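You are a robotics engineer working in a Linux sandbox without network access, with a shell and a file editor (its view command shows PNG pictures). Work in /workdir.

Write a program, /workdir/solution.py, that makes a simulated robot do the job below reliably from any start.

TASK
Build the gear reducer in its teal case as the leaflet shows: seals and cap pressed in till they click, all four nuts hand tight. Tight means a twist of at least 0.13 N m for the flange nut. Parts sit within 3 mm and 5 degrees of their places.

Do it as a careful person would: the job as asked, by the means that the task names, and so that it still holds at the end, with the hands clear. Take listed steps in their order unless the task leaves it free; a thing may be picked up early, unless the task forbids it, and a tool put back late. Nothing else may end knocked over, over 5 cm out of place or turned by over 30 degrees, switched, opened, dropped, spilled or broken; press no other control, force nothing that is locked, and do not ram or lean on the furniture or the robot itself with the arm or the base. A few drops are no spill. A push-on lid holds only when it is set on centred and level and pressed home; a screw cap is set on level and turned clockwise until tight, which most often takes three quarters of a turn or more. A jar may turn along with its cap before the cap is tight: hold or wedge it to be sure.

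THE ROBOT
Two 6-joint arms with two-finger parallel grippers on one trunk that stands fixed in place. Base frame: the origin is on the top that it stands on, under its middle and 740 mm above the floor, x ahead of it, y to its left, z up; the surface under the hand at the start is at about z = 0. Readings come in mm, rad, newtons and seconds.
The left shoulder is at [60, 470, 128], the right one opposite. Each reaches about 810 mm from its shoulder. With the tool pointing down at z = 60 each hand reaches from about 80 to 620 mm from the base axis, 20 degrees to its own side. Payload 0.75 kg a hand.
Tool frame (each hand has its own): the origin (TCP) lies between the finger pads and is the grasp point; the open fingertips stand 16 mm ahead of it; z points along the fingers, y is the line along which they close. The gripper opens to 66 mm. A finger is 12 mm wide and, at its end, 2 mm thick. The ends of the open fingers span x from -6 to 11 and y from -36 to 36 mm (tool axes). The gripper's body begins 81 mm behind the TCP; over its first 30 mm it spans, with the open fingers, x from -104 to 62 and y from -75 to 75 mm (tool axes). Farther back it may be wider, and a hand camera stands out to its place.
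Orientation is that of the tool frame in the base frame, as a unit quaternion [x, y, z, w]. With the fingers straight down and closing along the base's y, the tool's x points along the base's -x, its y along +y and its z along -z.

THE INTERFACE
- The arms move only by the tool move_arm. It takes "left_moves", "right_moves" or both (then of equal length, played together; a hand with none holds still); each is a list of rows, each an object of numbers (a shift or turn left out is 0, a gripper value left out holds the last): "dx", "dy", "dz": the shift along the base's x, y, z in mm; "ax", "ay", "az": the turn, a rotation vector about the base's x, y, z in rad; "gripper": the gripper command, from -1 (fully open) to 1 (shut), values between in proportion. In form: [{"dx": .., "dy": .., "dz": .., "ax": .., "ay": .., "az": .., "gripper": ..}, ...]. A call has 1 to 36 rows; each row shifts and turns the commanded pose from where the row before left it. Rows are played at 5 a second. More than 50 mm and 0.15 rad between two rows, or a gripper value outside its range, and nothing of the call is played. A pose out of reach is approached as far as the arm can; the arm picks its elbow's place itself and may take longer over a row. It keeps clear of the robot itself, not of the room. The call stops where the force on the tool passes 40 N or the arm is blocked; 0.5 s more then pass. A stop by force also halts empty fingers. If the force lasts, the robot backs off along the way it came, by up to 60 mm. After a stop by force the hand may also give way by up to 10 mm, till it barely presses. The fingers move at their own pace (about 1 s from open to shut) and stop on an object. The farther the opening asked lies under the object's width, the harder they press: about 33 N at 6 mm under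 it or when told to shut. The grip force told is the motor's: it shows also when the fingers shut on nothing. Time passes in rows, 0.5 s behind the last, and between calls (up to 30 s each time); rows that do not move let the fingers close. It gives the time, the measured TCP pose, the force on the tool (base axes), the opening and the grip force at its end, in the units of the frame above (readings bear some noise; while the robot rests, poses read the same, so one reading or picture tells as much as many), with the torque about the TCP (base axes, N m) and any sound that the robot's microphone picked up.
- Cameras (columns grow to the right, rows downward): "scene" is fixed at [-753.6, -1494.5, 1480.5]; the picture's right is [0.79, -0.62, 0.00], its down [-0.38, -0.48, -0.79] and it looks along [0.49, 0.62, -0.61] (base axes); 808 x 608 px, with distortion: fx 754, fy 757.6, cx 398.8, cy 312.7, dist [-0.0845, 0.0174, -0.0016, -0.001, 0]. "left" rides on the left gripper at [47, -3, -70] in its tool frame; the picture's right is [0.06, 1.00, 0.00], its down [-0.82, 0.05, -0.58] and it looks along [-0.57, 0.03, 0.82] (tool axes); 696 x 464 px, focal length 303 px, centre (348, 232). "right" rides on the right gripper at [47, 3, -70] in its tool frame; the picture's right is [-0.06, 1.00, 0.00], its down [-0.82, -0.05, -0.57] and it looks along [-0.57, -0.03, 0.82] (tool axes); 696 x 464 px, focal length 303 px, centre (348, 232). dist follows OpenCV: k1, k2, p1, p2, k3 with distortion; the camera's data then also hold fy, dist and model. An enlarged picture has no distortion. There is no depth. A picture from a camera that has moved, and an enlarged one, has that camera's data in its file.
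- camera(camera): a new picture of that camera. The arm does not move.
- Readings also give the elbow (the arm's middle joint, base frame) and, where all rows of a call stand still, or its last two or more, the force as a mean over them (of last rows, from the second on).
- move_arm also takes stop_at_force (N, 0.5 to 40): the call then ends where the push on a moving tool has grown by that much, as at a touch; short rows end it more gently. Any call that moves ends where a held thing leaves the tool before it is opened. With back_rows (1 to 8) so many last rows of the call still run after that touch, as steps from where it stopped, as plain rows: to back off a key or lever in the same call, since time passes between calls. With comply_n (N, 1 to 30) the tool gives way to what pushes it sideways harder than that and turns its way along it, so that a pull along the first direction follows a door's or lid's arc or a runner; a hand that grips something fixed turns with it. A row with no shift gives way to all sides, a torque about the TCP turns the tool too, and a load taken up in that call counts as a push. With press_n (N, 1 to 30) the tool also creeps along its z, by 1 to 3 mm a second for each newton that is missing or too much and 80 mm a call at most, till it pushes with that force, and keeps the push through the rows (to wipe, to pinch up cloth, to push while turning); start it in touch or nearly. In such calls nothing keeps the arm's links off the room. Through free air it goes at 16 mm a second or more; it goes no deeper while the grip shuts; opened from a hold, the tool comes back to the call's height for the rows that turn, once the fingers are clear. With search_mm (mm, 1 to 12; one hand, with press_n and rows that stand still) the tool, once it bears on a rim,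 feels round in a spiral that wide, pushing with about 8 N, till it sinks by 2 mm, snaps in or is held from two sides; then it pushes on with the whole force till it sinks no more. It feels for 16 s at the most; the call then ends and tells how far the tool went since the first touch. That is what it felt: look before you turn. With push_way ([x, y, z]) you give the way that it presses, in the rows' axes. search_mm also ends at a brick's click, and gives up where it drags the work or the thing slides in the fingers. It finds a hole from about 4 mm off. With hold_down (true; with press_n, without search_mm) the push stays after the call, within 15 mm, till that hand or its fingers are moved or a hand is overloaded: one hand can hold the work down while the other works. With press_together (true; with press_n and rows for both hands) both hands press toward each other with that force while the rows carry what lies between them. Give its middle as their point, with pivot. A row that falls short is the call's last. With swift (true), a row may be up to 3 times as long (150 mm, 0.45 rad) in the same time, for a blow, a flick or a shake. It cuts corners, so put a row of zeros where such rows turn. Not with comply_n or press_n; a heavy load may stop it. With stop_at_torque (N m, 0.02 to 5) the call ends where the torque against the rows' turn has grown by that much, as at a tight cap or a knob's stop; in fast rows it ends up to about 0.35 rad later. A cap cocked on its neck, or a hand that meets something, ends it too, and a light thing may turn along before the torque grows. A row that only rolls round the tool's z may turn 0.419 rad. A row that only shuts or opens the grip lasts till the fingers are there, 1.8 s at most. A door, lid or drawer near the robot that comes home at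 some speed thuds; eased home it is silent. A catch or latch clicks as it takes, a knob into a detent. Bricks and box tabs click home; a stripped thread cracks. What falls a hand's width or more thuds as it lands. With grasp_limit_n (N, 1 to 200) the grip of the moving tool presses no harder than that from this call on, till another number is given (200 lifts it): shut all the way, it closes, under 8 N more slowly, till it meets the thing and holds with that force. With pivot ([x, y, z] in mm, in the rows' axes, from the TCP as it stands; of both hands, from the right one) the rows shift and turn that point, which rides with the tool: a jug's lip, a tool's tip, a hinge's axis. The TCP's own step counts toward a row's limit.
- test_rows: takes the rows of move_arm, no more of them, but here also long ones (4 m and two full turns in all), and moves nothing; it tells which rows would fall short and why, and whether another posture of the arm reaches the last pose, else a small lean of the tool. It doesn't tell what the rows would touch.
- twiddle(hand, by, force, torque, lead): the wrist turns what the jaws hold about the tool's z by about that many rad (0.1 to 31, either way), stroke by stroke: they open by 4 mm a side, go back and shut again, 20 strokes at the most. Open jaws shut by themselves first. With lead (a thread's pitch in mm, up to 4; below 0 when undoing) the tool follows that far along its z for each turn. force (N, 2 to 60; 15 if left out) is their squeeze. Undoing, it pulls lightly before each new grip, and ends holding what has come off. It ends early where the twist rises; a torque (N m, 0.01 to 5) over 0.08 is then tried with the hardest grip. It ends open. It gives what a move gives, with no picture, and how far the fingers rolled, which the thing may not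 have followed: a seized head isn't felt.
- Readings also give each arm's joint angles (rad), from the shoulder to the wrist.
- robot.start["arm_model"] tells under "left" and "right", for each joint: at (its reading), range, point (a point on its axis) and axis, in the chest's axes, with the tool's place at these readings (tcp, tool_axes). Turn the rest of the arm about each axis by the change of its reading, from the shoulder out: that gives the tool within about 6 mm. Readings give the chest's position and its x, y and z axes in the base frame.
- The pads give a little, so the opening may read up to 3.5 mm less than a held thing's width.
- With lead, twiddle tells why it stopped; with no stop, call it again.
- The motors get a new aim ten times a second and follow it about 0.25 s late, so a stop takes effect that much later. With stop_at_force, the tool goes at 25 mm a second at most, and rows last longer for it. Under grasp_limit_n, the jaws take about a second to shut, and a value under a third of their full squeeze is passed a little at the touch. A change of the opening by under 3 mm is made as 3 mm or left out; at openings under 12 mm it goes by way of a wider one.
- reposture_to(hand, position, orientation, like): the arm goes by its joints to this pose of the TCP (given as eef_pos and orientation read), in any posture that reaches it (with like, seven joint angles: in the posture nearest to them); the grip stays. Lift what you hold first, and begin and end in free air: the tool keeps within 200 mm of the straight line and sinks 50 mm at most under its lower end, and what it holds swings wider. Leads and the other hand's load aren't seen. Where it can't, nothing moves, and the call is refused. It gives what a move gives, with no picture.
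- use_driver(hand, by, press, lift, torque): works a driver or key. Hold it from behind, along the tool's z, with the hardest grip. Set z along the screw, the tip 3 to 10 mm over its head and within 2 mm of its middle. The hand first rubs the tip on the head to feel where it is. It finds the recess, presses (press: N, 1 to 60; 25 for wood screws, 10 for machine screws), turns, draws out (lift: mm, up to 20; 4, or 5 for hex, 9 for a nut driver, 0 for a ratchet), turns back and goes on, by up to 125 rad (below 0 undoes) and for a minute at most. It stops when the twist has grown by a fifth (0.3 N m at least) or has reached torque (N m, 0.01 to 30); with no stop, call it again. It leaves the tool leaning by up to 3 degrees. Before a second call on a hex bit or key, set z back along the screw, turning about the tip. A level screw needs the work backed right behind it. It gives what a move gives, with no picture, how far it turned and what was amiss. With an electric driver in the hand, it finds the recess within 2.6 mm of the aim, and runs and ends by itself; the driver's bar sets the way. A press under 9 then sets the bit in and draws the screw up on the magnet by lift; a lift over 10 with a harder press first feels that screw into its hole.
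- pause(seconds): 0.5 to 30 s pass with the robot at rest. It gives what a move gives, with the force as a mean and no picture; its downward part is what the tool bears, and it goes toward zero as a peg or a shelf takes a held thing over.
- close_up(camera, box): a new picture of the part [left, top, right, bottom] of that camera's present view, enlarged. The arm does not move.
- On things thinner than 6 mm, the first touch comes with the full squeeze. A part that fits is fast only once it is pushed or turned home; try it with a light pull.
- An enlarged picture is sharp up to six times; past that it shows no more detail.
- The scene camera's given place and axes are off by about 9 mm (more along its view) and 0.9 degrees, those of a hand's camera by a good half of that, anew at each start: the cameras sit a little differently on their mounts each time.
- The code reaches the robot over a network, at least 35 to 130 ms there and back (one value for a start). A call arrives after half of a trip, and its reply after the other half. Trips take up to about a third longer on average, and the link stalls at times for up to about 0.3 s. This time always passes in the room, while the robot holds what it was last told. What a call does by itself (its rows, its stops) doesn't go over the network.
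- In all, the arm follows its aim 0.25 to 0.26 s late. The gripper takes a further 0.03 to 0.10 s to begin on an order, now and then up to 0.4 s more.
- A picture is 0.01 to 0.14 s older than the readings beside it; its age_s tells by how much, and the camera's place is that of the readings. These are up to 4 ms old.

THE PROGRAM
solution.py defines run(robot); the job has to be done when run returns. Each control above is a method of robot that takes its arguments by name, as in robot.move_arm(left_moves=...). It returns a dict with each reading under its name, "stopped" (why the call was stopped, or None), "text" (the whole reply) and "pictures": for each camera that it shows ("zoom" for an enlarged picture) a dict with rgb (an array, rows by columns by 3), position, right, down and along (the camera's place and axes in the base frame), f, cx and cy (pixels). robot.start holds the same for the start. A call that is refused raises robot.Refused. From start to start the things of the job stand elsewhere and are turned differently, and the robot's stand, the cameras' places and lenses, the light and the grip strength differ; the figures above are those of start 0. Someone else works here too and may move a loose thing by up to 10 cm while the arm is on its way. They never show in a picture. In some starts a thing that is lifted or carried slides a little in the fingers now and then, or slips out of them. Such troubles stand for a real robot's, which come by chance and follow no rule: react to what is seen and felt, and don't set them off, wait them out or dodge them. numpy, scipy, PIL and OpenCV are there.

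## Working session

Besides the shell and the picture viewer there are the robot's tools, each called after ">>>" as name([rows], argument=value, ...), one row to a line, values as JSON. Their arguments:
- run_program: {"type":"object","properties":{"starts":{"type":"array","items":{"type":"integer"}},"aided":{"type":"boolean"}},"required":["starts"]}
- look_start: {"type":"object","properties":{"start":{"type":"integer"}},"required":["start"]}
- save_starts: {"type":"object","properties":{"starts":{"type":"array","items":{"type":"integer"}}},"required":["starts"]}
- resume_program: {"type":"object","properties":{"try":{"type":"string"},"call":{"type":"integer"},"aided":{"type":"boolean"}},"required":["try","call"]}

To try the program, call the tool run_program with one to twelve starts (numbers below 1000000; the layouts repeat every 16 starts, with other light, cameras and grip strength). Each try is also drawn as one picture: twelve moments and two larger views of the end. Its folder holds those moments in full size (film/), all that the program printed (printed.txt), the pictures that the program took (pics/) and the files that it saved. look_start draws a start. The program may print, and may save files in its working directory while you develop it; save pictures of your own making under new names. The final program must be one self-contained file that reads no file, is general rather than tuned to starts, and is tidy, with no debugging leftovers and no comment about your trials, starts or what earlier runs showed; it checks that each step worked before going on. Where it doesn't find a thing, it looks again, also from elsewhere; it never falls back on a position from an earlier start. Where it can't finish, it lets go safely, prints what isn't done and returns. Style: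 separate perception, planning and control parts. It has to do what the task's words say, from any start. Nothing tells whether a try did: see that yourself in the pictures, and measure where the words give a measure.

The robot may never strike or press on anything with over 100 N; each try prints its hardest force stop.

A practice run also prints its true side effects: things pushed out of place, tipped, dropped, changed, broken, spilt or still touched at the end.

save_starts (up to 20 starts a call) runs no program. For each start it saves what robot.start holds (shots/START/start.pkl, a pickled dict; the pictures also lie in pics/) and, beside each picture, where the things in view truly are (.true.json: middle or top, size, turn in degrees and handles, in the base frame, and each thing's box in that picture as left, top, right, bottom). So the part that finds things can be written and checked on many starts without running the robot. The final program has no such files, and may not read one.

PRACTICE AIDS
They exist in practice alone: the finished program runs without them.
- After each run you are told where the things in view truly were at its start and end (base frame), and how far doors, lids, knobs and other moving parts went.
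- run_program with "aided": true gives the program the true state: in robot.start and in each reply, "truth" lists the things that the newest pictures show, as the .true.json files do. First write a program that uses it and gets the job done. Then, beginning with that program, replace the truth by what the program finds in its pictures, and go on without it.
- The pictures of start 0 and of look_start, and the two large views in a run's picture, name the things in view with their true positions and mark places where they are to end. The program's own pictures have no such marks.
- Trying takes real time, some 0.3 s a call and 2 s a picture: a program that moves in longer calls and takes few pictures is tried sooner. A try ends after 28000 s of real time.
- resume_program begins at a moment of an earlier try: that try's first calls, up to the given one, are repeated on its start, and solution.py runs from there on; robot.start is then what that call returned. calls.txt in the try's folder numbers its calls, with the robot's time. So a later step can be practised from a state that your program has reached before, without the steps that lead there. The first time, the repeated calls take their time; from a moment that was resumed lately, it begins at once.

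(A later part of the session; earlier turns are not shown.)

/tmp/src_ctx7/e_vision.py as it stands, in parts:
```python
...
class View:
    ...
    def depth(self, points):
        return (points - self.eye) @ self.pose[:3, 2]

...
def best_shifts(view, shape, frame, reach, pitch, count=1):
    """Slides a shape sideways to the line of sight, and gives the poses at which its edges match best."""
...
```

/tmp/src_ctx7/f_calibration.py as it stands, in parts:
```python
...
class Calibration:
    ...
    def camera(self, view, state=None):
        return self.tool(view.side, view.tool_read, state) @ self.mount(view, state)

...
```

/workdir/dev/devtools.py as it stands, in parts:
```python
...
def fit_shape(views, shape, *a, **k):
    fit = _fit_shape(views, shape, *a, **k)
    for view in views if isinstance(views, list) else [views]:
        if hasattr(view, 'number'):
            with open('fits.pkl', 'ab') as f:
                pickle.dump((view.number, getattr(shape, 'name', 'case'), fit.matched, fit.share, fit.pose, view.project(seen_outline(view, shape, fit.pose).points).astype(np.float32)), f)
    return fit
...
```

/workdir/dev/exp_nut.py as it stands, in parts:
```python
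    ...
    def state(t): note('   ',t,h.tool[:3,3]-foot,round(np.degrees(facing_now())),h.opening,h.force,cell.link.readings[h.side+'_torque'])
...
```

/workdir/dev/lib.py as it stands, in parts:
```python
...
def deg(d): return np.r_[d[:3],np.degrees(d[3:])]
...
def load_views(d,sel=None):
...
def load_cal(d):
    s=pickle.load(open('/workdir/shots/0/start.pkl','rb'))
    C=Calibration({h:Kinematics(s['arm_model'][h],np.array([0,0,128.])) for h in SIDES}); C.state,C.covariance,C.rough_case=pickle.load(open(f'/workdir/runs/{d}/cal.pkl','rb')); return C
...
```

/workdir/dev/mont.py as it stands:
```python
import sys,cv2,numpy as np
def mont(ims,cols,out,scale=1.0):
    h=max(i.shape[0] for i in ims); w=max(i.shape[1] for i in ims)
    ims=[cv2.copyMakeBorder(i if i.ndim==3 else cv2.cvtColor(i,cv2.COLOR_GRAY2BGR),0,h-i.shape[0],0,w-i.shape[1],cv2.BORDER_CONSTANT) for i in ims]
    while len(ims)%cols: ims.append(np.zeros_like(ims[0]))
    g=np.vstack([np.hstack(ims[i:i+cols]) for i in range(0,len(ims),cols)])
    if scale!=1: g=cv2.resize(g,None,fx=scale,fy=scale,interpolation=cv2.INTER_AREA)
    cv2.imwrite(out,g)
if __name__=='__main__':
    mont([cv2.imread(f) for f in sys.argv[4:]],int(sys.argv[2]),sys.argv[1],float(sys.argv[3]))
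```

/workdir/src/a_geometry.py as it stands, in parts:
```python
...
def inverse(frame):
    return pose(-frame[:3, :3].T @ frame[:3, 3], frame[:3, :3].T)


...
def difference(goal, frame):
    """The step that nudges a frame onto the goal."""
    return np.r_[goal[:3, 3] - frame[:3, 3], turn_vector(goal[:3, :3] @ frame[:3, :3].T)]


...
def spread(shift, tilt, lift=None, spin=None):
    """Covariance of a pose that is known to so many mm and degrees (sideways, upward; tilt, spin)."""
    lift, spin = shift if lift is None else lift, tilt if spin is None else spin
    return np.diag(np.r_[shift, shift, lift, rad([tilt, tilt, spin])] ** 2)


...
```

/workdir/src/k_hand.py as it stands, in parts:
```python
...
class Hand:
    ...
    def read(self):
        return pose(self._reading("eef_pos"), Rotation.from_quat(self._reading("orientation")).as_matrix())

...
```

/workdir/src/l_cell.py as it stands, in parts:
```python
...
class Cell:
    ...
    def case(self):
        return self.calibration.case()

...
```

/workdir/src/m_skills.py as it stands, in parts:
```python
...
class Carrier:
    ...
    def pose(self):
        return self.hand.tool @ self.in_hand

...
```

```bash
cd /workdir; grep -n -v "   low\|   go\|in hand\|case seen\|   bear" runs/048_start54/notes.txt | cut -c1-260 | sed -n '20,200p'
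```

```text
20: 338   80 c80 p44 CHECKPOINT large bearing in the case 80
21: 355   80 c80 p44 PLAN large bearing [ 227.19 -237.41   -0.29] right 6 [  0.   0.  60. 350.] 33 True
22: 374  118 c84 p45 sight large bearing 0.85 [-2.25  1.66  0.41  0.01 -0.03 -0.  ]
23: 378  120 c87 p46 sight large bearing 0.79 [-0.11 -0.3   0.29  0.02 -0.01  0.  ]
24: 381  124 c90 p46 at grasp [-0.03 -0.57 -1.16 -0.19 -0.28  0.11]
25: 382  125 c91 p46 gripped 11.5 12.47718275575613
35: 402  139 c103 p51 ENTERED 0
36: 406  143 c106 p52 clings? 0.14
38: 411  148 c110 p54 INSPECT large bearing 0.76 114 [-0.1   0.32  0.01  0.23 -0.38 -0.  ]
39: 411  148 c110 p54 TRUTH large ball bearing [ -5. -62.] t0 y-160.0 z[17.0, 29.0]
40: 411  148 c110 p54 CHECKPOINT layshaft's bearing in the case 110
41: 417  148 c110 p54 PLAN small bearing [ 237.21 -429.6    -1.45] right 0.0 [ 0.  0. 10.  0.] 37 True
42: 422  154 c113 p55 sight small bearing 0.85 [-1.3   1.21  0.1  -0.   -0.02 -0.  ]
43: 424  156 c116 p56 sight small bearing 0.77 [ 0.05  0.02  0.44  0.01 -0.03  0.  ]
44: 427  160 c119 p56 at grasp [-0.96  0.58  0.86  0.21  0.08 -0.11]
45: 428  161 c120 p56 gripped 33.9 35.0
55: 447  174 c131 p61 ENTERED 0
57: 455  182 c137 p63 INSPECT small bearing 0.79 119 [ 0.03  0.3  -0.58 -0.11  0.23  0.  ]
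58: 455  182 c137 p63 TRUTH small ball bearing [-5. -4.] t0 y157.0 z[17.0, 28.0]
59: 455  182 c137 p63 CHECKPOINT pinion's bearing in the case 137
60: 487  182 c137 p63 PLAN small bearing [ 90.99 -23.67  -1.02] left 6 [  0.   0. 300.   0.] 29 True
61: 502  202 c141 p64 sight small bearing 0.85 [ 0.33  0.26  0.91 -0.06 -0.08 -0.02]
62: 502  203 c142 p64   >> left hand out of reach, approached as far as the arm can: row 1 (row 1: the arm would meet the robot's body; short by 14.0 mm and 0.017 rad) left hand out of reach, approached as far as the arm can: row 1 (row 1: the arm would meet t
63: 502  203 c142 p64 TROUBLE Trouble('the left arm does not get to the small bearing')
64: 516  203 c142 p64 PLAN small bearing [ 91.32 -23.41  -0.11] left 6 [  0.   0. 300.   0.] 29 True
65: 524  216 c143 p64   >> left hand out of reach, approached as far as the arm can: row 7 (row 7: the arm would meet the robot's body; short by 11.0 mm and 0.0 rad) left hand out of reach, approached as far as the arm can: row 7 (row 7: the arm would meet the
66: 528  220 c146 p65 sight small bearing 0.81 [-0.02  0.19 -0.14 -0.04 -0.04 -0.02]
67: 529  221 c147 p65   >> left hand out of reach, approached as far as the arm can: row 1 (row 1: the arm would meet the robot's body; short by 5.0 mm and 0.017 rad) left hand out of reach, approached as far as the arm can: row 1 (row 1: the arm would meet th
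68: 529  221 c147 p65 TROUBLE Trouble('the left arm does not get to the small bearing')
69: 550  221 c147 p65 PLAN small bearing [ 91.3  -23.22  -0.25] left 6 [  0.   0. 300.   0.] 29 True
70: 562  237 c150 p66 sight small bearing 0.84 [-0.25  0.05  0.38 -0.04 -0.05 -0.01]
71: 563  238 c151 p66   >> left hand out of reach, approached as far as the arm can: row 1 (row 1: the arm would meet the robot's body; short by 10.0 mm and 0.035 rad) left hand out of reach, approached as far as the arm can: row 1 (row 1: the arm would meet t
72: 563  238 c151 p66 TROUBLE Trouble('the left arm does not get to the small bearing')
73: 615  238 c151 p66 PLAN small bearing [ 91.05 -23.18   0.13] left 6 [  0.   0. 300.   0.] 29 True
74: 625  254 c154 p67 sight small bearing 0.83 [-0.02 -0.18  0.1  -0.03 -0.03 -0.01]
75: 627  257 c157 p68 sight small bearing 0.83 [-0.05  0.19  0.3  -0.06 -0.03 -0.04]
76: 627  258 c158 p68   >> left hand out of reach, approached as far as the arm can: row 1 (row 1: the arm would meet the robot's body; short by 7.0 mm and 0.017 rad) left hand out of reach, approached as far as the arm can: row 1 (row 1: the arm would meet th
77: 631  264 c163 p68 at grasp [-0.14  0.9  -1.68  0.23 -0.   -0.19]
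78: 632  265 c164 p68 gripped 11.5 12.917151540799107
88: 650  278 c175 p73 ENTERED 0
89: 654  281 c178 p74 clings? 0.15
91: 658  286 c182 p76 INSPECT small bearing 0.83 125 [-3.95 -1.09  2.85 -0.7  19.01  0.05]
92: 658  286 c182 p76 TRUTH small ball bearing [-5. -4.] t0 y157.0 z[17.0, 28.0]; small ball bearing [-8. 44.] t19 y-29.0 z[15.0, 40.0]
93: 950  286 c182 p76 PLAN small bearing [360.28  39.26  19.85] left 6 [ 12.   0. 310.  20.] 10 True
94: 970  320 c185 p77 sight small bearing 0.74 [-0.7   1.21  1.5  -0.12  0.2  -0.71]
95: 973  323 c188 p78 sight small bearing 0.79 [ 0.01  0.03 -0.26  0.38 -0.28 -0.06]
96: 978  332 c195 p78 at grasp [ 1.38 -0.53  0.99 -0.55 -0.93 -0.18]
97: 979  333 c196 p78 gripped 0.0 12.917151540799107
99: 987  341 c202 p80 INSPECT small bearing 0.73 109 [ 2.31 -1.36 -3.96 -2.26 -6.76  0.  ]
100: 987  341 c202 p80 TRUTH small ball bearing [-5. -4.] t0 y157.0 z[17.0, 28.0]; small ball bearing [-5. 44.] t0 y-29.0 z[17.0, 28.0]
102: 995  351 c207 p81 touched left 16 [ 0.47  1.02 -0.63  0.27 -0.02  0.31] [-2.5  3.9  3.3]
105:1005  360 c214 p83 INSPECT small bearing 0.69 103 [ 0.7  -0.83 -2.03  0.32  2.13  0.  ]
106:1005  360 c214 p83 TRUTH small ball bearing [-5. -4.] t0 y157.0 z[17.0, 28.0]; small ball bearing [-5. 44.] t0 y-29.0 z[17.0, 28.0]
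107:1005  360 c214 p83 CHECKPOINT hollow shaft 214
108:1006  360 c214 p83 PLAN hollow shaft [463.48 -70.51  -0.41] right 0.0 [ 4.  0. 10. 50.] 36 True
109:1011  368 c218 p84 sight hollow shaft 0.77 [ 1.34  0.29 -0.16  0.07 -0.12  0.12]
110:1013  370 c221 p85 sight hollow shaft 0.76 [-0.09  0.17 -0.01  0.06 -0.07  0.1 ]
111:1019  379 c227 p85 at grasp [-1.86  1.07 -0.93 -0.19  0.2   0.44]
112:1020  380 c228 p85 gripped 24.0 24.5
113:1021  381 c229 p85   >> stopped in row 5 (right hand): the held thing left the tool; the commanded pose is now the measured one 
114:1023  384 c231 p85 TROUBLE Missing('the right hand has lost its part')
115:1113  414 c271 p111 STOCK [('cover', [461.0, 355.0, -1.0], [0.94, 0.88]), ('gasket', [255.0, 358.0, 10.0], [1.0, 0.94]), ('wheel', [136.0, 166.0, 1.0], [0.95, 0.69]), ('cap', [329.0, -332.0, -0.0], [1.0, 0.87]), ('large bearing', [383.0, -417.0, -0.0], [0.
116:1113  414 c271 p111 PLAN hollow shaft [463.21 -66.3   -0.61] right 0.0 [ 4.  0. 10. 50.] 36 True
117:1127  449 c275 p112 sight hollow shaft 0.73 [ 0.83 -0.36  0.22  0.11 -0.02  0.13]
118:1129  452 c278 p113 sight hollow shaft 0.74 [ 0.25  0.15 -0.06  0.01 -0.03  0.01]
119:1131  456 c281 p113 at grasp [ 0.19 -0.61  1.09 -0.65  0.31  0.06]
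120:1132  457 c282 p113 gripped 24.0 24.5
131:1150  472 c295 p118 ENTERED 0
133:1155  479 c301 p120 INSPECT hollow shaft 0.92 189 [ 0.27  0.83  1.16  0.33 -0.25 -0.  ]
134:1155  479 c301 p120 TRUTH hollow output shaft [ -5. -62.] t0 y41.0 z[18.0, 106.0]
135:1156  479 c301 p120 CHECKPOINT wheel 301
136:1157  480 c303 p121 key 0.074 14.2
137:1159  484 c305 p122 key 0.349 42.4
138:1161  485 c307 p123 key 0.342 42.0
139:1161  485 c307 p123 PLAN wheel [135.86 165.75   1.38] left 0.0 [ 16.   0. 340. 340.] 28 True
140:1169  496 c311 p124 sight wheel 0.68 [ 0.37 -3.48  0.8  -0.12  0.02  0.03]
141:1172  499 c314 p125 sight wheel 0.69 [ 0.12  0.05 -0.37 -0.06 -0.05  0.  ]
142:1174  503 c317 p125 at grasp [ 0.36 -0.09 -0.43  0.17  0.02 -0.21]
143:1176  505 c318 p125 gripped 38.7 38.4
152:1196  520 c329 p130   >> stopped in row 7 (left hand): the arm was blocked; the commanded pose is now the measured one 
156:1206  525 c333 p130 ENTERED 0
158:1215  535 c340 p132 INSPECT wheel 0.72 245 [-0.65 -1.06  4.5  -0.37 -0.08  1.09]
159:1215  535 c340 p132 TRUTH bronze output wheel [ -5. -62.] t0 y43.0 z[32.0, 58.0]
160:1215  535 c340 p132 CHECKPOINT sleeve 340
161:1217  535 c340 p132 PLAN sleeve [231.33 -84.58  -0.69] right 0.0 [ 0.  0. 50. 50.] 33 True
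162:1221  541 c343 p133 sight sleeve 0.94 [-1.6  -0.83  0.28 -0.    0.    0.  ]
163:1223  543 c346 p134 sight sleeve 0.88 [-0.08 -0.11 -0.02  0.03 -0.03 -0.  ]
164:1224  546 c348 p134 at grasp [-0.45  0.6   0.14 -0.04  0.01 -0.19]
165:1225  548 c349 p134 gripped 30.7 32.2
176:1249  566 c364 p139 ENTERED 0
178:1254  571 c370 p141 INSPECT sleeve 0.78 65 [ 0.2   0.17 -0.92 -2.32  0.3  -0.  ]
179:1254  571 c370 p141 TRUTH spacer sleeve [ -5. -62.] t0 y165.0 z[58.0, 74.0]
180:1254  571 c370 p141 CHECKPOINT layshaft 370
181:1255  571 c370 p141 PLAN layshaft [ 546.67 -371.6    -0.25] right 0.0 [ 0.  0. 20. 60.] 38 True
182:1259  576 c373 p142 sight layshaft 0.74 [-0.91 -0.49 -2.31 -0.05 -0.08  0.02]
183:1262  578 c376 p143 sight layshaft 0.71 [-0.27  0.14 -0.32 -0.04 -0.06  0.03]
184:1265  585 c380 p143 at grasp [ 2.28  0.65  0.62  0.16 -0.2  -0.29]
185:1266  586 c381 p143 gripped 19.2 20
201:1302  611 c400 p149 ENTERED 1
203:1312  618 c406 p151 INSPECT layshaft 0.67 198 [ 0.34  0.62 -0.78  0.53 -0.18  0.14]
204:1312  618 c406 p151 TRUTH layshaft gear [-5. -4.] t0 y32.0 z[18.0, 86.0]
205:1312  618 c406 p151 CHECKPOINT input pinion 406
206:1342  618 c406 p151 PLAN input pinion [ 532.98 -262.44   22.78] right 0.0 [95.    0.   26.56 26.56] -7 False
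207:1357  652 c409 p152 sight input pinion 0.5 [-0.14  0.02 -0.91  2.55  0.08 -0.52]
208:1359  655 c412 p153 sight input pinion 0.61 [ 0.31  0.09 -1.23 -5.09  0.04  0.78]
209:1361  658 c414 p153 at grasp [-0.37  0.06 -0.05  0.19 -0.2   0.04]
210:1362  660 c415 p153 gripped 13.8 14.5
217:1409  676 c425 p156 PLAN input pinion [  53.85 -206.69   22.78] right 0.0 [55.    0.    5.12 70.  ] 12 True
218:1426  709 c428 p157 sight input pinion 0.32 [ 7.6  -3.99 -0.37 -5.36 -5.46  1.26]
219:1426  709 c428 p157 TROUBLE Missing('the input pinion is not where it was')
220:1494  741 c468 p183 STOCK [('cover', [461.0, 356.0, -2.0], [0.94, 0.89]), ('gasket', [255.0, 359.0, 10.0], [1.0, 0.99]), ('cap', [328.0, -332.0, -0.0], [1.0, 0.86]), ('large bearing', [384.0, -417.0, -0.0], [0.98, 0.92]), ('small bearing', [261.0, -305.0, 
221:1528  741 c468 p183 PLAN input pinion [  65.11 -215.51   21.96] right 0.0 [ 55.     0.   359.98  70.  ] 12 True
222:1547  777 c472 p184 sight input pinion 0.75 [ 0.83  0.88  0.87 -1.8  -2.21  2.66]
223:1549  780 c475 p185 sight input pinion 0.79 [ 0.14 -0.29  0.17  3.16  3.98 -0.74]
224:1552  786 c479 p185 at grasp [ 0.22  0.17 -0.26  0.11 -0.11  0.01]
225:1553  787 c480 p185 gripped 13.8 14.5
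227:1557  791 c483 p186   >> right hand out of reach, approached as far as the arm can: row 6 (row 6: joint 5 at its end (1 is at the shoulder); short by 22.0 mm and 0.0 rad) right hand out of reach, approached as far as the arm can: row 6 (row 6: joint 5 at i
228:1557  792 c484 p186   >> right hand out of reach, approached as far as the arm can: row 1 (row 1: joint 5 at its end (1 is at the shoulder); short by 15.0 mm and 0.0 rad) right hand out of reach, approached as far as the arm can: row 1 (row 1: joint 5 at i
229:1558  792 c485 p186   >> right hand out of reach, approached as far as the arm can: row 1 (row 1: joint 5 at its end (1 is at the shoulder); short by 8.0 mm and 0.0 rad) right hand out of reach, approached as far as the arm can: row 1 (row 1: joint 5 at it
230:1559  793 c486 p186   >> right hand out of reach, approached as far as the arm can: row 2 (row 2: joint 5 at its end (1 is at the shoulder); short by 5.0 mm and 0.0 rad) right hand out of reach, approached as far as the arm can: row 2 (row 2: joint 5 at it
231:1559  794 c487 p186   >> right hand out of reach, approached as far as the arm can: row 1 (row 1: joint 5 at its end (1 is at the shoulder); short by 9.0 mm and 0.0 rad) right hand out of reach, approached as far as the arm can: row 1 (row 1: joint 5 at it
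238:1568  804 c496 p189 TROUBLE Trouble('the right arm was stopped on its way')
239:1611  804 c496 p189 PLAN input pinion [  66.09 -214.91   23.  ] right 0.0 [ 55.     0.   357.73  70.  ] 12 True
240:1628  838 c499 p190 sight input pinion 0.75 [-0.82 -0.55 -0.16 -3.15 -3.99  0.79]
241:1630  840 c502 p191 sight input pinion 0.72 [ 0.23 -0.22  0.4  -6.36 -7.94  1.4 ]
242:1633  846 c506 p191 at grasp [-0.2   0.97 -0.93  0.4  -0.15  0.21]
243:1633  848 c507 p191 gripped 13.8 14.5
245:1637  851 c510 p192   >> right hand out of reach, approached as far as the arm can: row 6 (row 6: joint 5 at its end (1 is at the shoulder); short by 31.0 mm and 0.0 rad) right hand out of reach, approached as far as the arm can: row 6 (row 6: joint 5 at i
246:1638  852 c511 p192   >> right hand out of reach, approached as far as the arm can: row 1 (row 1: joint 5 at its end (1 is at the shoulder); short by 16.0 mm and 0.017 rad) right hand out of reach, approached as far as the arm can: row 1 (row 1: joint 5 at
247:1639  853 c512 p192   >> right hand out of reach, approached as far as the arm can: row 1 (row 1: joint 5 at its end (1 is at the shoulder); short by 9.0 mm and 0.0 rad) right hand out of reach, approached as far as the arm can: row 1 (row 1: joint 5 at it
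248:1640  854 c513 p192   >> right hand out of reach, approached as far as the arm can: row 2 (row 2: joint 5 at its end (1 is at the shoulder); short by 6.0 mm and 0.0 rad) right hand out of reach, approached as far as the arm can: row 2 (row 2: joint 5 at it
249:1641  855 c514 p192   >> right hand out of reach, approached as far as the arm can: row 1 (row 1: joint 5 at its end (1 is at the shoulder); short by 9.0 mm and 0.0 rad) right hand out of reach, approached as far as the arm can: row 1 (row 1: joint 5 at it
256:1651  866 c523 p195 TROUBLE Trouble('the right arm was stopped on its way')
257:1685  866 c523 p195 PLAN input pinion [  65.49 -215.69   23.24] right 0.0 [55.    0.   13.13 70.  ] 12 True
258:1702  900 c526 p196 sight input pinion 0.8 [ 0.49 -0.23 -0.37  4.78  5.93 -0.92]
259:1704  902 c529 p197 sight input pinion 0.7 [-0.14  0.05  0.33  3.17  3.99 -0.75]
260:1710  909 c534 p197 at grasp [-1.02 -1.2  -0.06 -0.18 -0.27 -0.06]
261:1711  910 c535 p197 gripped 13.8 14.5
263:1716  914 c538 p198   >> right hand out of reach, approached as far as the arm can: row 6 (row 6: joint 5 at its end (1 is at the shoulder); short by 30.0 mm and 0.0 rad) right hand out of reach, approached as far as the arm can: row 6 (row 6: joint 5 at i
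264:1717  915 c539 p198   >> right hand out of reach, approached as far as the arm can: row 1 (row 1: joint 5 at its end (1 is at the shoulder); short by 16.0 mm and 0.017 rad) right hand out of reach, approached as far as the arm can: row 1 (row 1: joint 5 at
265:1718  916 c540 p198   >> right hand out of reach, approached as far as the arm can: row 1 (row 1: joint 5 at its end (1 is at the shoulder); short by 9.0 mm and 0.0 rad) right hand out of reach, approached as far as the arm can: row 1 (row 1: joint 5 at it
266:1719  917 c541 p198   >> right hand out of reach, approached as far as the arm can: row 2 (row 2: joint 5 at its end (1 is at the shoulder); short by 6.0 mm and 0.0 rad) right hand out of reach, approached as far as the arm can: row 2 (row 2: joint 5 at it
267:1720  918 c542 p198   >> right hand out of reach, approached as far as the arm can: row 1 (row 1: joint 5 at its end (1 is at the shoulder); short by 11.0 mm and 0.0 rad) right hand out of reach, approached as far as the arm can: row 1 (row 1: joint 5 at i
274:1733  929 c551 p201 TROUBLE Trouble('the right arm was stopped on its way')
275:1766  929 c551 p201 PLAN input pinion [  65.84 -215.87   23.2 ] right 0.0 [55.    0.    0.29 70.  ] 12 True
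276:1782  962 c554 p202 sight input pinion 0.3 [-5.98  4.99  0.06 -0.    0.06 -0.12]
277:1782  962 c554 p202 TROUBLE Missing('the input pinion is not where it was')
278:1862  994 c594 p228 STOCK [('cover', [461.0, 356.0, -2.0], [0.94, 0.85]), ('gasket', [255.0, 358.0, 10.0], [1.0, 0.93]), ('cap', [329.0, -332.0, 0.0], [0.99, 0.83]), ('large bearing', [384.0, -418.0, -1.0], [0.98, 0.99]), ('small bearing', [259.0, -305.0, 
279:1895  994 c594 p228 PLAN input pinion [  56.8  -208.13   21.97] right 0.0 [55.    0.    5.15 70.  ] 12 True
280:1913 1031 c598 p229 sight input pinion 0.79 [-1.75  1.21  0.96 -8.68 -9.31  1.68]
281:1916 1033 c601 p230 sight input pinion 0.72 [ 0.02 -0.28  0.33 -3.48 -3.69  0.68]
282:1918 1038 c604 p230 at grasp [ 0.51 -2.75 -0.98 -0.18  0.08  0.09]
283:1919 1040 c605 p230 gripped 13.8 14.5
285:1923 1044 c608 p231   >> right hand out of reach, approached as far as the arm can: row 6 (row 6: joint 5 at its end (1 is at the shoulder); short by 27.0 mm and 0.0 rad) right hand out of reach, approached as far as the arm can: row 6 (row 6: joint 5 at i
286:1924 1044 c609 p231   >> right hand out of reach, approached as far as the arm can: row 1 (row 1: joint 5 at its end (1 is at the shoulder); short by 13.0 mm and 0.0 rad) right hand out of reach, approached as far as the arm can: row 1 (row 1: joint 5 at i
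287:1924 1045 c610 p231   >> right hand out of reach, approached as far as the arm can: row 1 (row 1: joint 5 at its end (1 is at the shoulder); short by 9.0 mm and 0.0 rad) right hand out of reach, approached as far as the arm can: row 1 (row 1: joint 5 at it
288:1925 1046 c611 p231   >> right hand out of reach, approached as far as the arm can: row 1 (row 1: joint 5 at its end (1 is at the shoulder); short by 4.0 mm and 0.0 rad) right hand out of reach, approached as far as the arm can: row 1 (row 1: joint 5 at it
289:1926 1047 c612 p231   >> right hand out of reach, approached as far as the arm can: row 1 (row 1: joint 5 at its end (1 is at the shoulder); short by 11.0 mm and 0.0 rad) right hand out of reach, approached as far as the arm can: row 1 (row 1: joint 5 at i
296:1936 1058 c621 p234 TROUBLE Trouble('the right arm was stopped on its way')
297:1967 1058 c621 p234 PLAN input pinion [  55.07 -207.2    23.26] right 0.0 [55.    0.   23.11 70.  ] 12 True
298:1986 1092 c624 p235 sight input pinion 0.76 [ 3.63 -5.76  0.06  6.67  7.31  0.69]
299:1989 1094 c627 p236 sight input pinion 0.73 [ 0.09 -0.14 -0.16 -0.01 -0.    0.03]
300:1993 1099 c630 p236 at grasp [ 0.97 -0.23  0.98  0.27 -0.41  0.14]
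301:1993 1100 c631 p236 gripped 13.4 14.5
303:1998 1104 c634 p237   >> right hand out of reach, approached as far as the arm can: row 6 (row 6: joint 5 at its end (1 is at the shoulder); short by 26.0 mm and 0.0 rad) right hand out of reach, approached as far as the arm can: row 6 (row 6: joint 5 at i
304:1998 1105 c635 p237   >> right hand out of reach, approached as far as the arm can: row 1 (row 1: joint 5 at its end (1 is at the shoulder); short by 13.0 mm and 0.0 rad) right hand out of reach, approached as far as the arm can: row 1 (row 1: joint 5 at i
305:1999 1106 c636 p237   >> right hand out of reach, approached as far as the arm can: row 1 (row 1: joint 5 at its end (1 is at the shoulder); short by 9.0 mm and 0.0 rad) right hand out of reach, approached as far as the arm can: row 1 (row 1: joint 5 at it
306:2000 1107 c637 p237   >> right hand out of reach, approached as far as the arm can: row 1 (row 1: joint 5 at its end (1 is at the shoulder); short by 4.0 mm and 0.0 rad) right hand out of reach, approached as far as the arm can: row 1 (row 1: joint 5 at it
307:2001 1108 c638 p237   >> right hand out of reach, approached as far as the arm can: row 1 (row 1: joint 5 at its end (1 is at the shoulder); short by 9.0 mm and 0.0 rad) right hand out of reach, approached as far as the arm can: row 1 (row 1: joint 5 at it
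314:2012 1118 c647 p240 TROUBLE Trouble('the right arm was stopped on its way')
315:2044 1118 c647 p240 PLAN input pinion [  58.8  -213.1    23.16] right 0.0 [55.    0.   13.13 70.  ] 12 True
316:2063 1151 c650 p241 sight input pinion 0.32 [ 6.27 -6.05 -0.33 -1.68 -1.9   0.33]
317:2063 1151 c650 p241 TROUBLE Missing('the input pinion is not where it was')
318:2063 1151 c650 p241 GAVE UP Hopeless('the input pinion could not be fitted')
```

```bash
cd /workdir; cat dev/exp_body.py; grep -h "robot's body" runs/04*/notes.txt | cut -c1-200 | head -20; rm -f pics/a.png; python dev/show.py 048_start53 33-38 3 0.8
```

```text
def run(robot):
    cell = Cell(robot)
    L, R = cell.hands['left'], cell.hands['right']
    out = []
    def snap(tag):
        p = robot.camera(camera='scene')['pictures']['scene']
        v = View(p); px = v.project(carry(R.read, [0, 0, -80]))
        box = [int(px[0] - 67), int(px[1] - 50), int(px[0] + 68), int(px[1] + 51)]
        z = robot.close_up(camera='scene', box=box)['pictures']['zoom']
        out.append((tag, z, R.read, R.opening, L.read))
        z = robot.camera(camera='left')['pictures']['left']
        out.append((tag + ' L', z, R.read, R.opening, L.read))
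    L.move(pose([330, 230, 330], tool_axes(-1.5, 1.0)))
    for facing, opening in ((0, 66), (0, 10), (1.57, 10), (1.57, 66), (-1.57, 35), (0.8, 35)):
        R.move(pose([330, -120, 200], tool_axes(facing, 0)))
        R.grip(opening)
        snap('%.1f %d' % (facing, opening))
    pickle.dump(out, open('body.pkl', 'wb'))
1795  931 c716 p228   >> None right hand out of reach, approached as far as the arm can: row 13 (row 13: the arm would meet the robot's body; short by 12.0 mm and 0.0 rad)
1798  932 c719 p229   >> None right hand out of reach, approached as far as the arm can: row 2 (row 2: the arm would meet the robot's body; short by 6.0 mm and 0.0 rad)
1800  934 c722 p230   >> None right hand out of reach, approached as far as the arm can: row 1 (row 1: the arm would meet the robot's body; short by 8.0 mm and 0.0 rad)
1801  935 c723 p230   >> None right hand out of reach, approached as far as the arm can: row 1 (row 1: the arm would meet the robot's body; short by 8.0 mm and 0.0 rad)
1801  936 c724 p230   >> None right hand out of reach, approached as far as the arm can: row 1 (row 1: the arm would meet the robot's body; short by 8.0 mm and 0.0 rad)
1802  937 c725 p230   >> None right hand out of reach, approached as far as the arm can: row 1 (row 1: the arm would meet the robot's body; short by 8.0 mm and 0.0 rad)
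1803  938 c726 p230   >> None right hand out of reach, approached as far as the arm can: row 1 (row 1: the arm would meet the robot's body; short by 3.0 mm and 0.0 rad)
1804  938 c727 p230   >> None right hand out of reach, approached as far as the arm can: row 1 (row 1: the arm would meet the robot's body; short by 4.0 mm and 0.0 rad)
1804  939 c728 p230   >> None right hand out of reach, approached as far as the arm can: row 1 (row 1: the arm would meet the robot's body; short by 4.0 mm and 0.0 rad)
1805  940 c729 p230   >> None right hand out of reach, approached as far as the arm can: row 1 (row 1: the arm would meet the robot's body; short by 4.0 mm and 0.0 rad)
1806  941 c730 p230   >> None right hand out of reach, approached as far as the arm can: row 1 (row 1: the arm would meet the robot's body; short by 4.0 mm and 0.0 rad)
1813  946 c735 p231   >> None right hand out of reach, approached as far as the arm can: row 1 (row 1: the arm would meet the robot's body; short by 5.0 mm and 0.0 rad)
1813  946 c736 p231   >> None right hand out of reach, approached as far as the arm can: row 1 (row 1: the arm would meet the robot's body; short by 6.0 mm and 0.0 rad)
1814  947 c737 p231   >> None right hand out of reach, approached as far as the arm can: row 1 (row 1: the arm would meet the robot's body; short by 5.0 mm and 0.0 rad)
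 502  203 c142 p64   >> left hand out of reach, approached as far as the arm can: row 1 (row 1: the arm would meet the robot's body; short by 14.0 mm and 0.017 rad) left hand out of reach, approached 
 524  216 c143 p64   >> left hand out of reach, approached as far as the arm can: row 7 (row 7: the arm would meet the robot's body; short by 11.0 mm and 0.0 rad) left hand out of reach, approached as
 529  221 c147 p65   >> left hand out of reach, approached as far as the arm can: row 1 (row 1: the arm would meet the robot's body; short by 5.0 mm and 0.017 rad) left hand out of reach, approached a
 563  238 c151 p66   >> left hand out of reach, approached as far as the arm can: row 1 (row 1: the arm would meet the robot's body; short by 10.0 mm and 0.035 rad) left hand out of reach, approached 
 627  258 c158 p68   >> left hand out of reach, approached as far as the arm can: row 1 (row 1: the arm would meet the robot's body; short by 7.0 mm and 0.017 rad) left hand out of reach, approached a
6
```

View /workdir/pics/a.png

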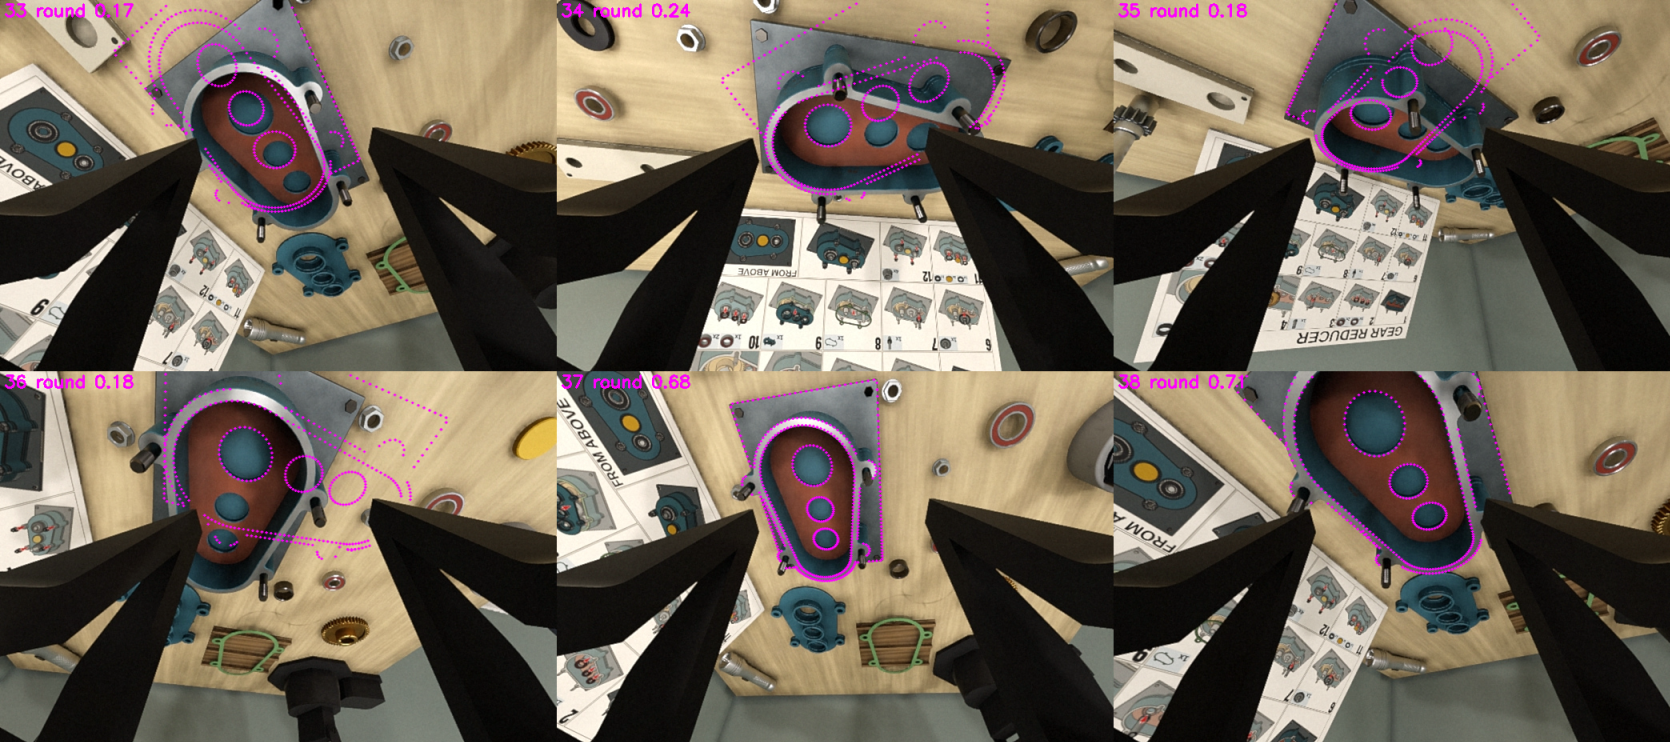

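```bash
cd /workdir; cat dev/lib.py; cat src/f_calibration.py; cat src/e_vision.py
```

```text
import sys,pickle,time,glob,json; sys.path.insert(0,'/workdir/dev')
for f in sorted(glob.glob('/workdir/src/*.py')): exec(compile(open(f).read(),f,'exec'))
from mont import mont
np.set_printoptions(precision=2,suppress=True,linewidth=200)
def draw(v,shape,F,col=(0,255,255),im=None,k=1):
    if im is None: im=cv2.resize(v.rgb[...,::-1],None,fx=k,fy=k,interpolation=cv2.INTER_CUBIC)
    for u in v.project(seen_outline(v,shape,F).points): cv2.circle(im,tuple((((u+.5)*k-.5)*16).astype(int)),14,col,-1,cv2.LINE_AA,4)
    return im
def oldview(e):
    h=e['hand']; r=e['r']
    return View(e['pic'],h,pose(r[h+'_eef_pos'],Rotation.from_quat(r[h+'_orientation']).as_matrix()),r[h+'_gripper_width'])
def deg(d): return np.r_[d[:3],np.degrees(d[3:])]
def note(*a): print(*a)
def load_views(d,sel=None):
    out=[]
    with open(f'/workdir/runs/{d}/views.pkl','rb') as f:
        while True:
            try: e=pickle.load(f)
            except EOFError: break
            if sel and not sel(e): continue
            R=e['read']; v=View(dict(rgb=cv2.imdecode(e['jpg'],1),f=e['f'],cx=e['centre'][0],cy=e['centre'][1],position=R[:3,3],right=R[:3,0],down=R[:3,1],along=R[:3,2]),e['side'],e['tool_read'],e['opening'])
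            v.pose,v.tool,v.e=e['pose'],e['tool'],e
            for c in finger_hulls(v.opening): v.hide(carry(v.tool,c),int(v.f/60))
            out.append(v)
    return out
def load_cal(d):
    s=pickle.load(open('/workdir/shots/0/start.pkl','rb'))
    C=Calibration({h:Kinematics(s['arm_model'][h],np.array([0,0,128.])) for h in SIDES}); C.state,C.covariance,C.rough_case=pickle.load(open(f'/workdir/runs/{d}/cal.pkl','rb')); return C
def label(im,t):
    im=np.ascontiguousarray(im); cv2.putText(im,str(t),(5,20),0,.7,(255,0,255),2); return im
NAMES={'small ball bearing':SMALL_BEARING,'large ball bearing':LARGE_BEARING,'small oil seal':SMALL_SEAL,'large oil seal':LARGE_SEAL,'blind cap':CAP,'spacer sleeve':SLEEVE,'hollow output shaft':HOLLOW_SHAFT,'input pinion shaft':PINION,'layshaft gear':LAYSHAFT,'bronze output wheel':WHEEL,'green gasket':GASKET,'gear case cover':COVER,'flange nut':NUT}
def true_items(d):
    L=[]
    for (n,c),t in pickle.load(open(f'/workdir/runs/{d}/truth.pkl','rb')).items():
        p=NAMES.get(n)
        if p is None or any(i.part is p and length(i.t['centre'][:2]-np.array(c[:2]))<20 for i in L): continue
        F=pose([c[0],c[1],t['foot_top_z'][0]],turn(Z*rad(t['yaw']+(90 if p in (GASKET,COVER) else -90))))
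        L.append(Item(p,F@pose([0,12*(p in (GASKET,COVER)),0]))); L[-1].t=t
    return L
def sweep_views(d):
    C=load_cal(d)
    if d.startswith('028'):
        T=load_views(d,lambda e:e['n']<=10 or 14<=e['n']<=25); V=[]
        for a,b in zip(T[::2],T[1::2]):
            R=a.read; v=View(side_by_side(dict(rgb=a.rgb,f=a.f,cx=a.centre[0],cy=a.centre[1],position=R[:3,3],right=R[:3,0],down=R[:3,1],along=R[:3,2]),dict(rgb=b.rgb)),a.side,a.tool_read,a.opening); v.e=a.e; V.append(v)
    else: V=load_views(d,lambda e:e['tag']=='round' and e['f']>500 and len(e['jpg'])>0 and e.get('wide'))
    return C,[C.place(v) for v in V]

# ======================================================================================
# PERCEPTION: calibration
# ======================================================================================


class Calibration:
    """One Gaussian over each arm's reading errors, its camera's mount and the case's pose.

    An arm has 27 numbers: six joint offsets, a shift and a turn of the tool, a shift that grows
    with the tool's place, and a shift and a turn of the camera on the tool.
    """
    ARM = np.r_[rad([0.8, 0.4, 0.4, 2.5, 1.8, 1.5]), [4.0] * 3, rad([0.3] * 3), [0.004] * 9, [5.0] * 3, rad([0.4] * 3)]
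    CASE = np.r_[60.0, 60.0, 0.05, rad([0.02, 0.02, 20.0])]
    SPANS = {"left": slice(0, 27), "right": slice(27, 54)}
    MIDDLE = np.array([330.0, 0.0, 170.0])

    def __init__(self, arms):
        self.arms = arms
        self.scale = np.r_[self.ARM, self.ARM, self.CASE]
        self.state, self.covariance = np.zeros(60), np.diag(self.scale ** 2)
        self.rough_case = np.eye(4)

    def _numbers(self, side, state):
        return (self.state if state is None else state)[self.SPANS[side]]

    def case(self, state=None):
        return nudged(self.rough_case, (self.state if state is None else state)[54:])

    def tool(self, side, read, state=None):
        """Where a tool truly is when it is read at this pose."""
        arm, numbers = self.arms[side], self._numbers(side, state)
        q = arm.solve(read)
        step = difference(arm.tool(q + numbers[:6]), arm.tool(q)) + numbers[6:12]
        step[:3] += numbers[12:21].reshape(3, 3) @ (read[:3, 3] - self.MIDDLE)
        return nudged(read, step)

    def reading_for(self, side, tool):
        """What the tool's pose will read when it truly is at this pose."""
        read = tool
        for _ in range(3):
            read = nudged(read, difference(tool, self.tool(side, read)))
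        return read

    def mount(self, view, state=None):
        return nudged(inverse(view.tool_read) @ view.read, self._numbers(view.side, state)[21:])

    def camera(self, view, state=None):
        return self.tool(view.side, view.tool_read, state) @ self.mount(view, state)

    def place(self, view):
        """Gives a hand camera's view the best known poses, and marks what its fingers cover."""
        view.tool, view.pose = self.tool(view.side, view.tool_read), self.camera(view)
        view.hidden[:] = 0
        for corners in finger_hulls(view.opening):
            view.hide(carry(view.tool, corners), int(view.f / 60))
        return view

    def learn_case(self, view, fit):
        assumed = view.pose
        return self._learn(lambda state: assumed @ inverse(self.camera(view, state)) @ self.case(state),
                           fit, spread(0.2, 0.06))

    def learn_fingers(self, view, fit):
        assumed = view.pose
        return self._learn(lambda state: assumed @ inverse(self.mount(view, state)), fit, spread(0.3, 0.1))

    def _learn(self, predict, fit, floor):
        """An iterated Kalman step. A fit that is far off the prediction is left out."""
        noise = fit.spread(spread(50, 20)) + floor
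        state = self.state
        for _ in range(2):
            expected = predict(state)
            slopes = np.array([difference(predict(state + 0.01 * size * axis), expected) / (0.01 * size)
                               for size, axis in zip(self.scale, np.eye(60))]).T
            miss = difference(fit.pose, expected) + slopes @ (state - self.state)
            weight = np.linalg.inv(slopes @ self.covariance @ slopes.T + noise)
            gain = self.covariance @ slopes.T @ weight
            state = self.state + gain @ miss
        if miss @ weight @ miss > 45:
            return False
        self.state, self.covariance = state, self.covariance - gain @ slopes @ self.covariance
        return True

# ======================================================================================
# PERCEPTION: pictures and edge fitting
# ======================================================================================


class View:
    """A picture with its camera. 'read' is the camera's pose as read, 'pose' the best estimate."""

    def __init__(self, picture, side=None, tool_read=None, opening=None):
        self.side, self.tool_read, self.tool, self.opening = side, tool_read, tool_read, opening
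        self.rgb = picture["rgb"]
        self.f, self.centre = picture["f"], np.array([picture["cx"], picture["cy"]], float)
        axes = np.array([picture["right"], picture["down"], picture["along"]], float).T
        self.read = pose(picture["position"], Rotation.from_matrix(axes).as_matrix())
        self.pose = self.read
        logs = np.log(cv2.GaussianBlur(self.rgb.astype(np.float32), (0, 0), 0.7) + 12)
        self.cues = logs @ np.float32([[1 / 3, 1, 0], [1 / 3, -1, 1], [1 / 3, 0, -1]])
        self.hidden = np.zeros(self.rgb.shape[:2], np.uint8)

    @property
    def eye(self):
        return self.pose[:3, 3]

    def depth(self, points):
        return (points - self.eye) @ self.pose[:3, 2]

    def project(self, points):
        local = (np.asarray(points, float) - self.eye) @ self.pose[:3, :3]
        return local[..., :2] / np.maximum(local[..., 2:], 1.0) * self.f + self.centre

    def ray(self, pixels):
        flat = (np.asarray(pixels, float) - self.centre) / self.f
        return np.concatenate([flat, np.ones(flat.shape[:-1] + (1,))], -1) @ self.pose[:3, :3].T

    def on_level(self, pixels, z):
        rays = self.ray(pixels)
        return self.eye + rays * (z - self.eye[2]) / np.minimum(rays[..., 2:], -1e-3)

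    def sample(self, pixels, image=None):
        pixels = np.asarray(pixels, np.float32)
        flat = pixels.reshape(-1, 2)
        padded = np.pad(flat, ((0, -len(flat) % 1024 + 1024), (0, 0))).reshape(-1, 1024, 2)
        image = self.cues if image is None else image
        values = cv2.remap(image, padded, None, cv2.INTER_LINEAR, borderMode=cv2.BORDER_REPLICATE)
        return values.reshape((-1,) + image.shape[2:])[:len(flat)].reshape(pixels.shape[:-1] + image.shape[2:])

    def shows(self, pixels, hidden=None):
        height, width = self.hidden.shape
        inside = ((pixels > 3) & (pixels < (width - 4, height - 4))).all(-1)
        return inside & (self.sample(pixels, self.hidden if hidden is None else hidden) == 0)

    def hide(self, points, margin=3):
        """Marks the hull of these points as covered by something near."""
        points = points[self.depth(points) > 5]
        if len(points) > 2:
            hull = cv2.convexHull(np.clip(self.project(points), -20000, 20000).astype(np.int32))
            cv2.fillPoly(self.hidden, [hull], 255)
            cv2.polylines(self.hidden, [hull], True, 255, 2 * margin + 1)

    def normals(self, outline):
        """Pixels of an outline's points and the outward directions across it in the picture."""
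        pixels = self.project(outline.points)
        along = unit(self.project(outline.points + 0.1 * outline.along) - pixels)
        normals = along[:, ::-1] * (1, -1)
        outward = self.project(outline.points + 0.1 * outline.across) - pixels
        return pixels, normals * np.where((outward * normals).sum(1) < 0, -1, 1)[:, None]


def side_by_side(left, right):
    """Two neighbouring enlargements as one picture of even exposure."""
    gain = np.median((left["rgb"][:, -1] + 1.0) / (right["rgb"][:, 0] + 1.0), axis=0)
    return dict(left, rgb=np.hstack([left["rgb"], np.clip(right["rgb"] * gain, 0, 255).astype(np.uint8)]))


def edge_strength(change, cue):
    """How strongly colour changes look like the edges that their cues describe."""
    vague = ~cue.any(-1)
    size = np.sqrt(((change * np.float32([0.7, 1.5, 1.5])) ** 2).sum(-1))
    return np.where(vague, size, (change * cue).sum(-1))


def find_edges(view, outline, reach, faint):
    """Looks across an outline for its edges. Gives pixels, normals, offsets and which were found."""
    pixels, normals = view.normals(outline)
    pitch = max(0.5, reach / 14)
    gap = max(1, int(round(1.0 / pitch)))
    offsets = np.arange(-np.ceil(reach / pitch) - gap, np.ceil(reach / pitch) + gap + 1) * pitch
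    across = pixels[:, None] + offsets[None, :, None] * normals[:, None]
    sideways = normals[:, None, ::-1] * (1.2, -1.2)
    strips = sum(view.sample(across + k * sideways) for k in (-1, 0, 1)) / 3
    strength = edge_strength(strips[:, 2 * gap:] - strips[:, :-2 * gap], outline.cue[:, None])
    offsets = offsets[gap:-gap]
    peak = np.zeros(strength.shape, bool)
    peak[:, 1:-1] = (strength[:, 1:-1] >= strength[:, 2:]) & (strength[:, 1:-1] > strength[:, :-2])
    merit = np.sqrt(np.maximum(strength, 0)) * peak * (1 - 0.4 * (offsets / reach) ** 2)
    rows, best = np.arange(len(outline)), np.clip(merit.argmax(1), 1, len(offsets) - 2)
    before, at, after = (strength[rows, best + k] for k in (-1, 0, 1))
    fine = np.clip(0.5 * (before - after) / np.minimum(before - 2 * at + after, -1e-6), -1, 1)
    found = peak[rows, best] & (at > faint)
    return pixels, normals, offsets[best] + fine * pitch, found


@dataclass
class Fit:
    """A shape's pose in a picture, what the picture tells of it and how well the edges agree."""
    pose: np.ndarray
    information: np.ndarray
    matched: int
    share: float

    def spread(self, prior):
        return np.linalg.inv(self.information + np.linalg.inv(prior))


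def seen_outline(view, shape, frame):
    outline = shape(carry(inverse(frame), view.eye)).placed(frame)
    return outline[view.shows(view.project(outline.points)) & (view.depth(outline.points) > 10)]


def fit_shape(views, shape, guess, prior, reaches, start=None, faint=0.06):
    """Fits a shape (its outline as a function of the eye) to pictures. Reaches are in mm."""
    views = views if isinstance(views, list) else [views]
    frame, stiffness = guess if start is None else start, np.linalg.inv(prior)
    information, matched, total = np.zeros((6, 6)), 0, 0
    for reach in reaches:
        slopes, misses, grains, total = [], [], [], 0
        for view in views:
            outline = seen_outline(view, shape, frame)
            if len(outline) < 4:
                continue
            scale = view.f / np.median(view.depth(outline.points))
            window = max(2.0, reach * scale)
            pixels, normals, offsets, found = find_edges(view, outline, window, faint)
            points, flat = outline.points[found], (pixels[found] - view.centre) / view.f
            gradient = np.c_[normals[found], -(normals[found] * flat).sum(1)] @ view.pose[:3, :3].T
            gradient *= view.f / view.depth(points)[:, None]
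            slopes.append(np.c_[gradient, np.cross(points - frame[:3, 3], gradient)])
            misses.append(offsets[found])
            grains.append(np.tile([max(0.6, 0.12 * scale), window], (found.sum(), 1)))
            total += len(outline)
        if not total:
            return Fit(frame, np.zeros((6, 6)), 0, 0.0)
        slopes, misses, (grain, window) = np.vstack(slopes), np.concatenate(misses), np.vstack(grains).T
        pull, step = difference(guess, frame), np.zeros(6)
        for shrink in (0.7, 0.5, 0.35, 0.25, 0.2, 0.2):
            width = np.maximum(grain, window * shrink)
            weights = 1 / (1 + ((misses - slopes @ step) / width) ** 2) ** 2 / (2.5 * width) ** 2
            information = slopes.T @ (slopes * weights[:, None])
            step = np.linalg.solve(information + stiffness, slopes.T @ (weights * misses) + stiffness @ pull)
        matched = int((abs(misses - slopes @ step) < 1.6 * grain).sum())
        frame = nudged(frame, step)
    return Fit(frame, information, matched, matched / total)


def edge_score(view, outline, pixels, normals, gap):
    """The mean edge strength along outlines drawn at these pixels (any leading axes)."""
    smooth = cv2.GaussianBlur(view.cues, (0, 0), 0.6 * gap)
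    change = view.sample(pixels + gap * normals, smooth) - view.sample(pixels - gap * normals, smooth)
    return (np.clip(edge_strength(change, outline.cue), -0.3, 0.3) * view.shows(pixels)).mean(-1)


def mark_scores(view, mark, frames):
    """How sharply all the edges of a small mark show, for each of its possible poses."""
    gap = float(np.clip(0.3 * view.f / view.depth(frames[0][:3, 3]), 1, 2))
    pixels, normals = (np.array(column) for column in zip(*(view.normals(mark.placed(frame)) for frame in frames)))
    sharp = cv2.GaussianBlur(view.cues, (0, 0), 0.5 * gap) - cv2.GaussianBlur(view.cues, (0, 0), 3 * gap)
    change = view.sample(pixels + gap * normals, sharp) - view.sample(pixels - gap * normals, sharp)
    strength = np.minimum(edge_strength(change, mark.cue), 0.5) * view.shows(pixels)
    return np.exp(np.log(strength + 0.01).mean(-1))


def best_shifts(view, shape, frame, reach, pitch, count=1):
    """Slides a shape sideways to the line of sight, and gives the poses at which its edges match best."""
    outline = seen_outline(view, shape, frame)
    if len(outline) < 8:
        return [frame]
    outline = outline[::max(1, len(outline) // 150)]
    depth = np.median(view.depth(outline.points))
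    scale = view.f / depth
    pixels, normals = view.normals(outline)
    steps = np.arange(-reach, reach + 0.1, pitch) * scale
    grid = np.stack(np.meshgrid(steps, steps), -1)
    score = edge_score(view, outline, pixels + grid[:, :, None], normals, max(1.0, 0.8 * pitch * scale))
    score = np.where(score >= cv2.dilate(score.astype(np.float32), np.ones((5, 5))) - 1e-6, score, -1)
    order = np.argsort(-score.ravel())[:count]
    return [shifted(frame, view.pose[:3, :2] @ shift / scale) for shift in grid.reshape(-1, 2)[order]]
```

```bash
cd /workdir; cat > dev/t_c53.py <<'E'
exec(open('/workdir/dev/lib.py').read())
d='048_start53'
C=load_cal(d); print(C.case()[:3,3], np.degrees(C.state[27:33]), C.state[33:36])
for v in load_views(d,lambda e:33<=e['n']<=38):
    good=v.pose@inverse(C.camera(v))@C.case()
    f=fit_shape(v,empty_case,best_shifts(v,empty_case,good,8,2)[0],spread(10,3),[4,3,2,1.5,1,1])
    c=v.e['case']
    print(v.e['n'],round(f.share,2),'rough',c[:3,3],'delta',deg(difference(f.pose,c)),'in camera',(f.pose-c)[:3,3]@v.pose[:3,:3], v.depth(c[:3,3]))
E
python dev/t_c53.py; grep -h "case right\|case left" runs/04[58]*/notes.txt | awk '{print $6,$7,$8}' | awk '$3<=1' | sort | uniq -c | sort -k3 | head -60 | tr '\n' ';'
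```

```text
[358.6   41.07  -0.  ] [ 0.01 -0.03  0.07  1.48 -1.06 -3.84] [-0.13 -0.23  1.78]
33 0.68 rough [329.66  -9.98   0.  ] delta [39.43 34.72 -4.44 -1.94 -0.67 -3.94] in camera [-12.96  39.04  32.98] 276.5310015165948
34 0.73 rough [329.66  -9.98   0.  ] delta [37.66 36.88 -2.31 -1.12 -0.3  -3.76] in camera [34.11 28.36 28.56] 252.94250575836455
35 0.64 rough [329.66  -9.98   0.  ] delta [39.09 38.83 -3.99 -0.23  0.4  -3.17] in camera [11.41 22.56 49.12] 265.4948462812727
36 0.72 rough [329.66  -9.98   0.  ] delta [38.78 36.77 -5.32 -2.24 -0.04 -3.52] in camera [-47.83  16.05  18.43] 258.75112832452754
37 0.66 rough [329.66  -9.98   0.  ] delta [41.55 34.1  -3.96 -1.59 -0.8  -4.18] in camera [-33.32  31.    28.87] 323.28876352127844
38 0.71 rough [364.47  35.86  -0.  ] delta [-4.15  3.6   0.65  0.27  0.73  0.13] in camera [5.47 0.87 0.03] 249.30820619064497
      1 right 0.17 0;      2 right 0.18 0;      1 right 0.24 0;      1 left 0.56 1;      1 left 0.59 1;      1 left 0.6 1;      1 right 0.6 1;      1 left 0.62 1;      1 right 0.64 1;      1 right 0.65 1;      3 left 0.65 1;      3 left 0.66 1;      1 left 0.67 1;      1 right 0.67 1;      1 left 0.68 1;      2 right 0.68 1;      3 left 0.69 1;      1 left 0.7 1;      1 right 0.7 1;      2 right 0.71 1;      1 right 0.73 1;      1 right 0.76 1;      1 right 0.77 1;      1 right 0.79 1;      1 right 0.8 1;      1 right 0.81 1;      1 right 0.82 1;      1 right 0.83 1;
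```

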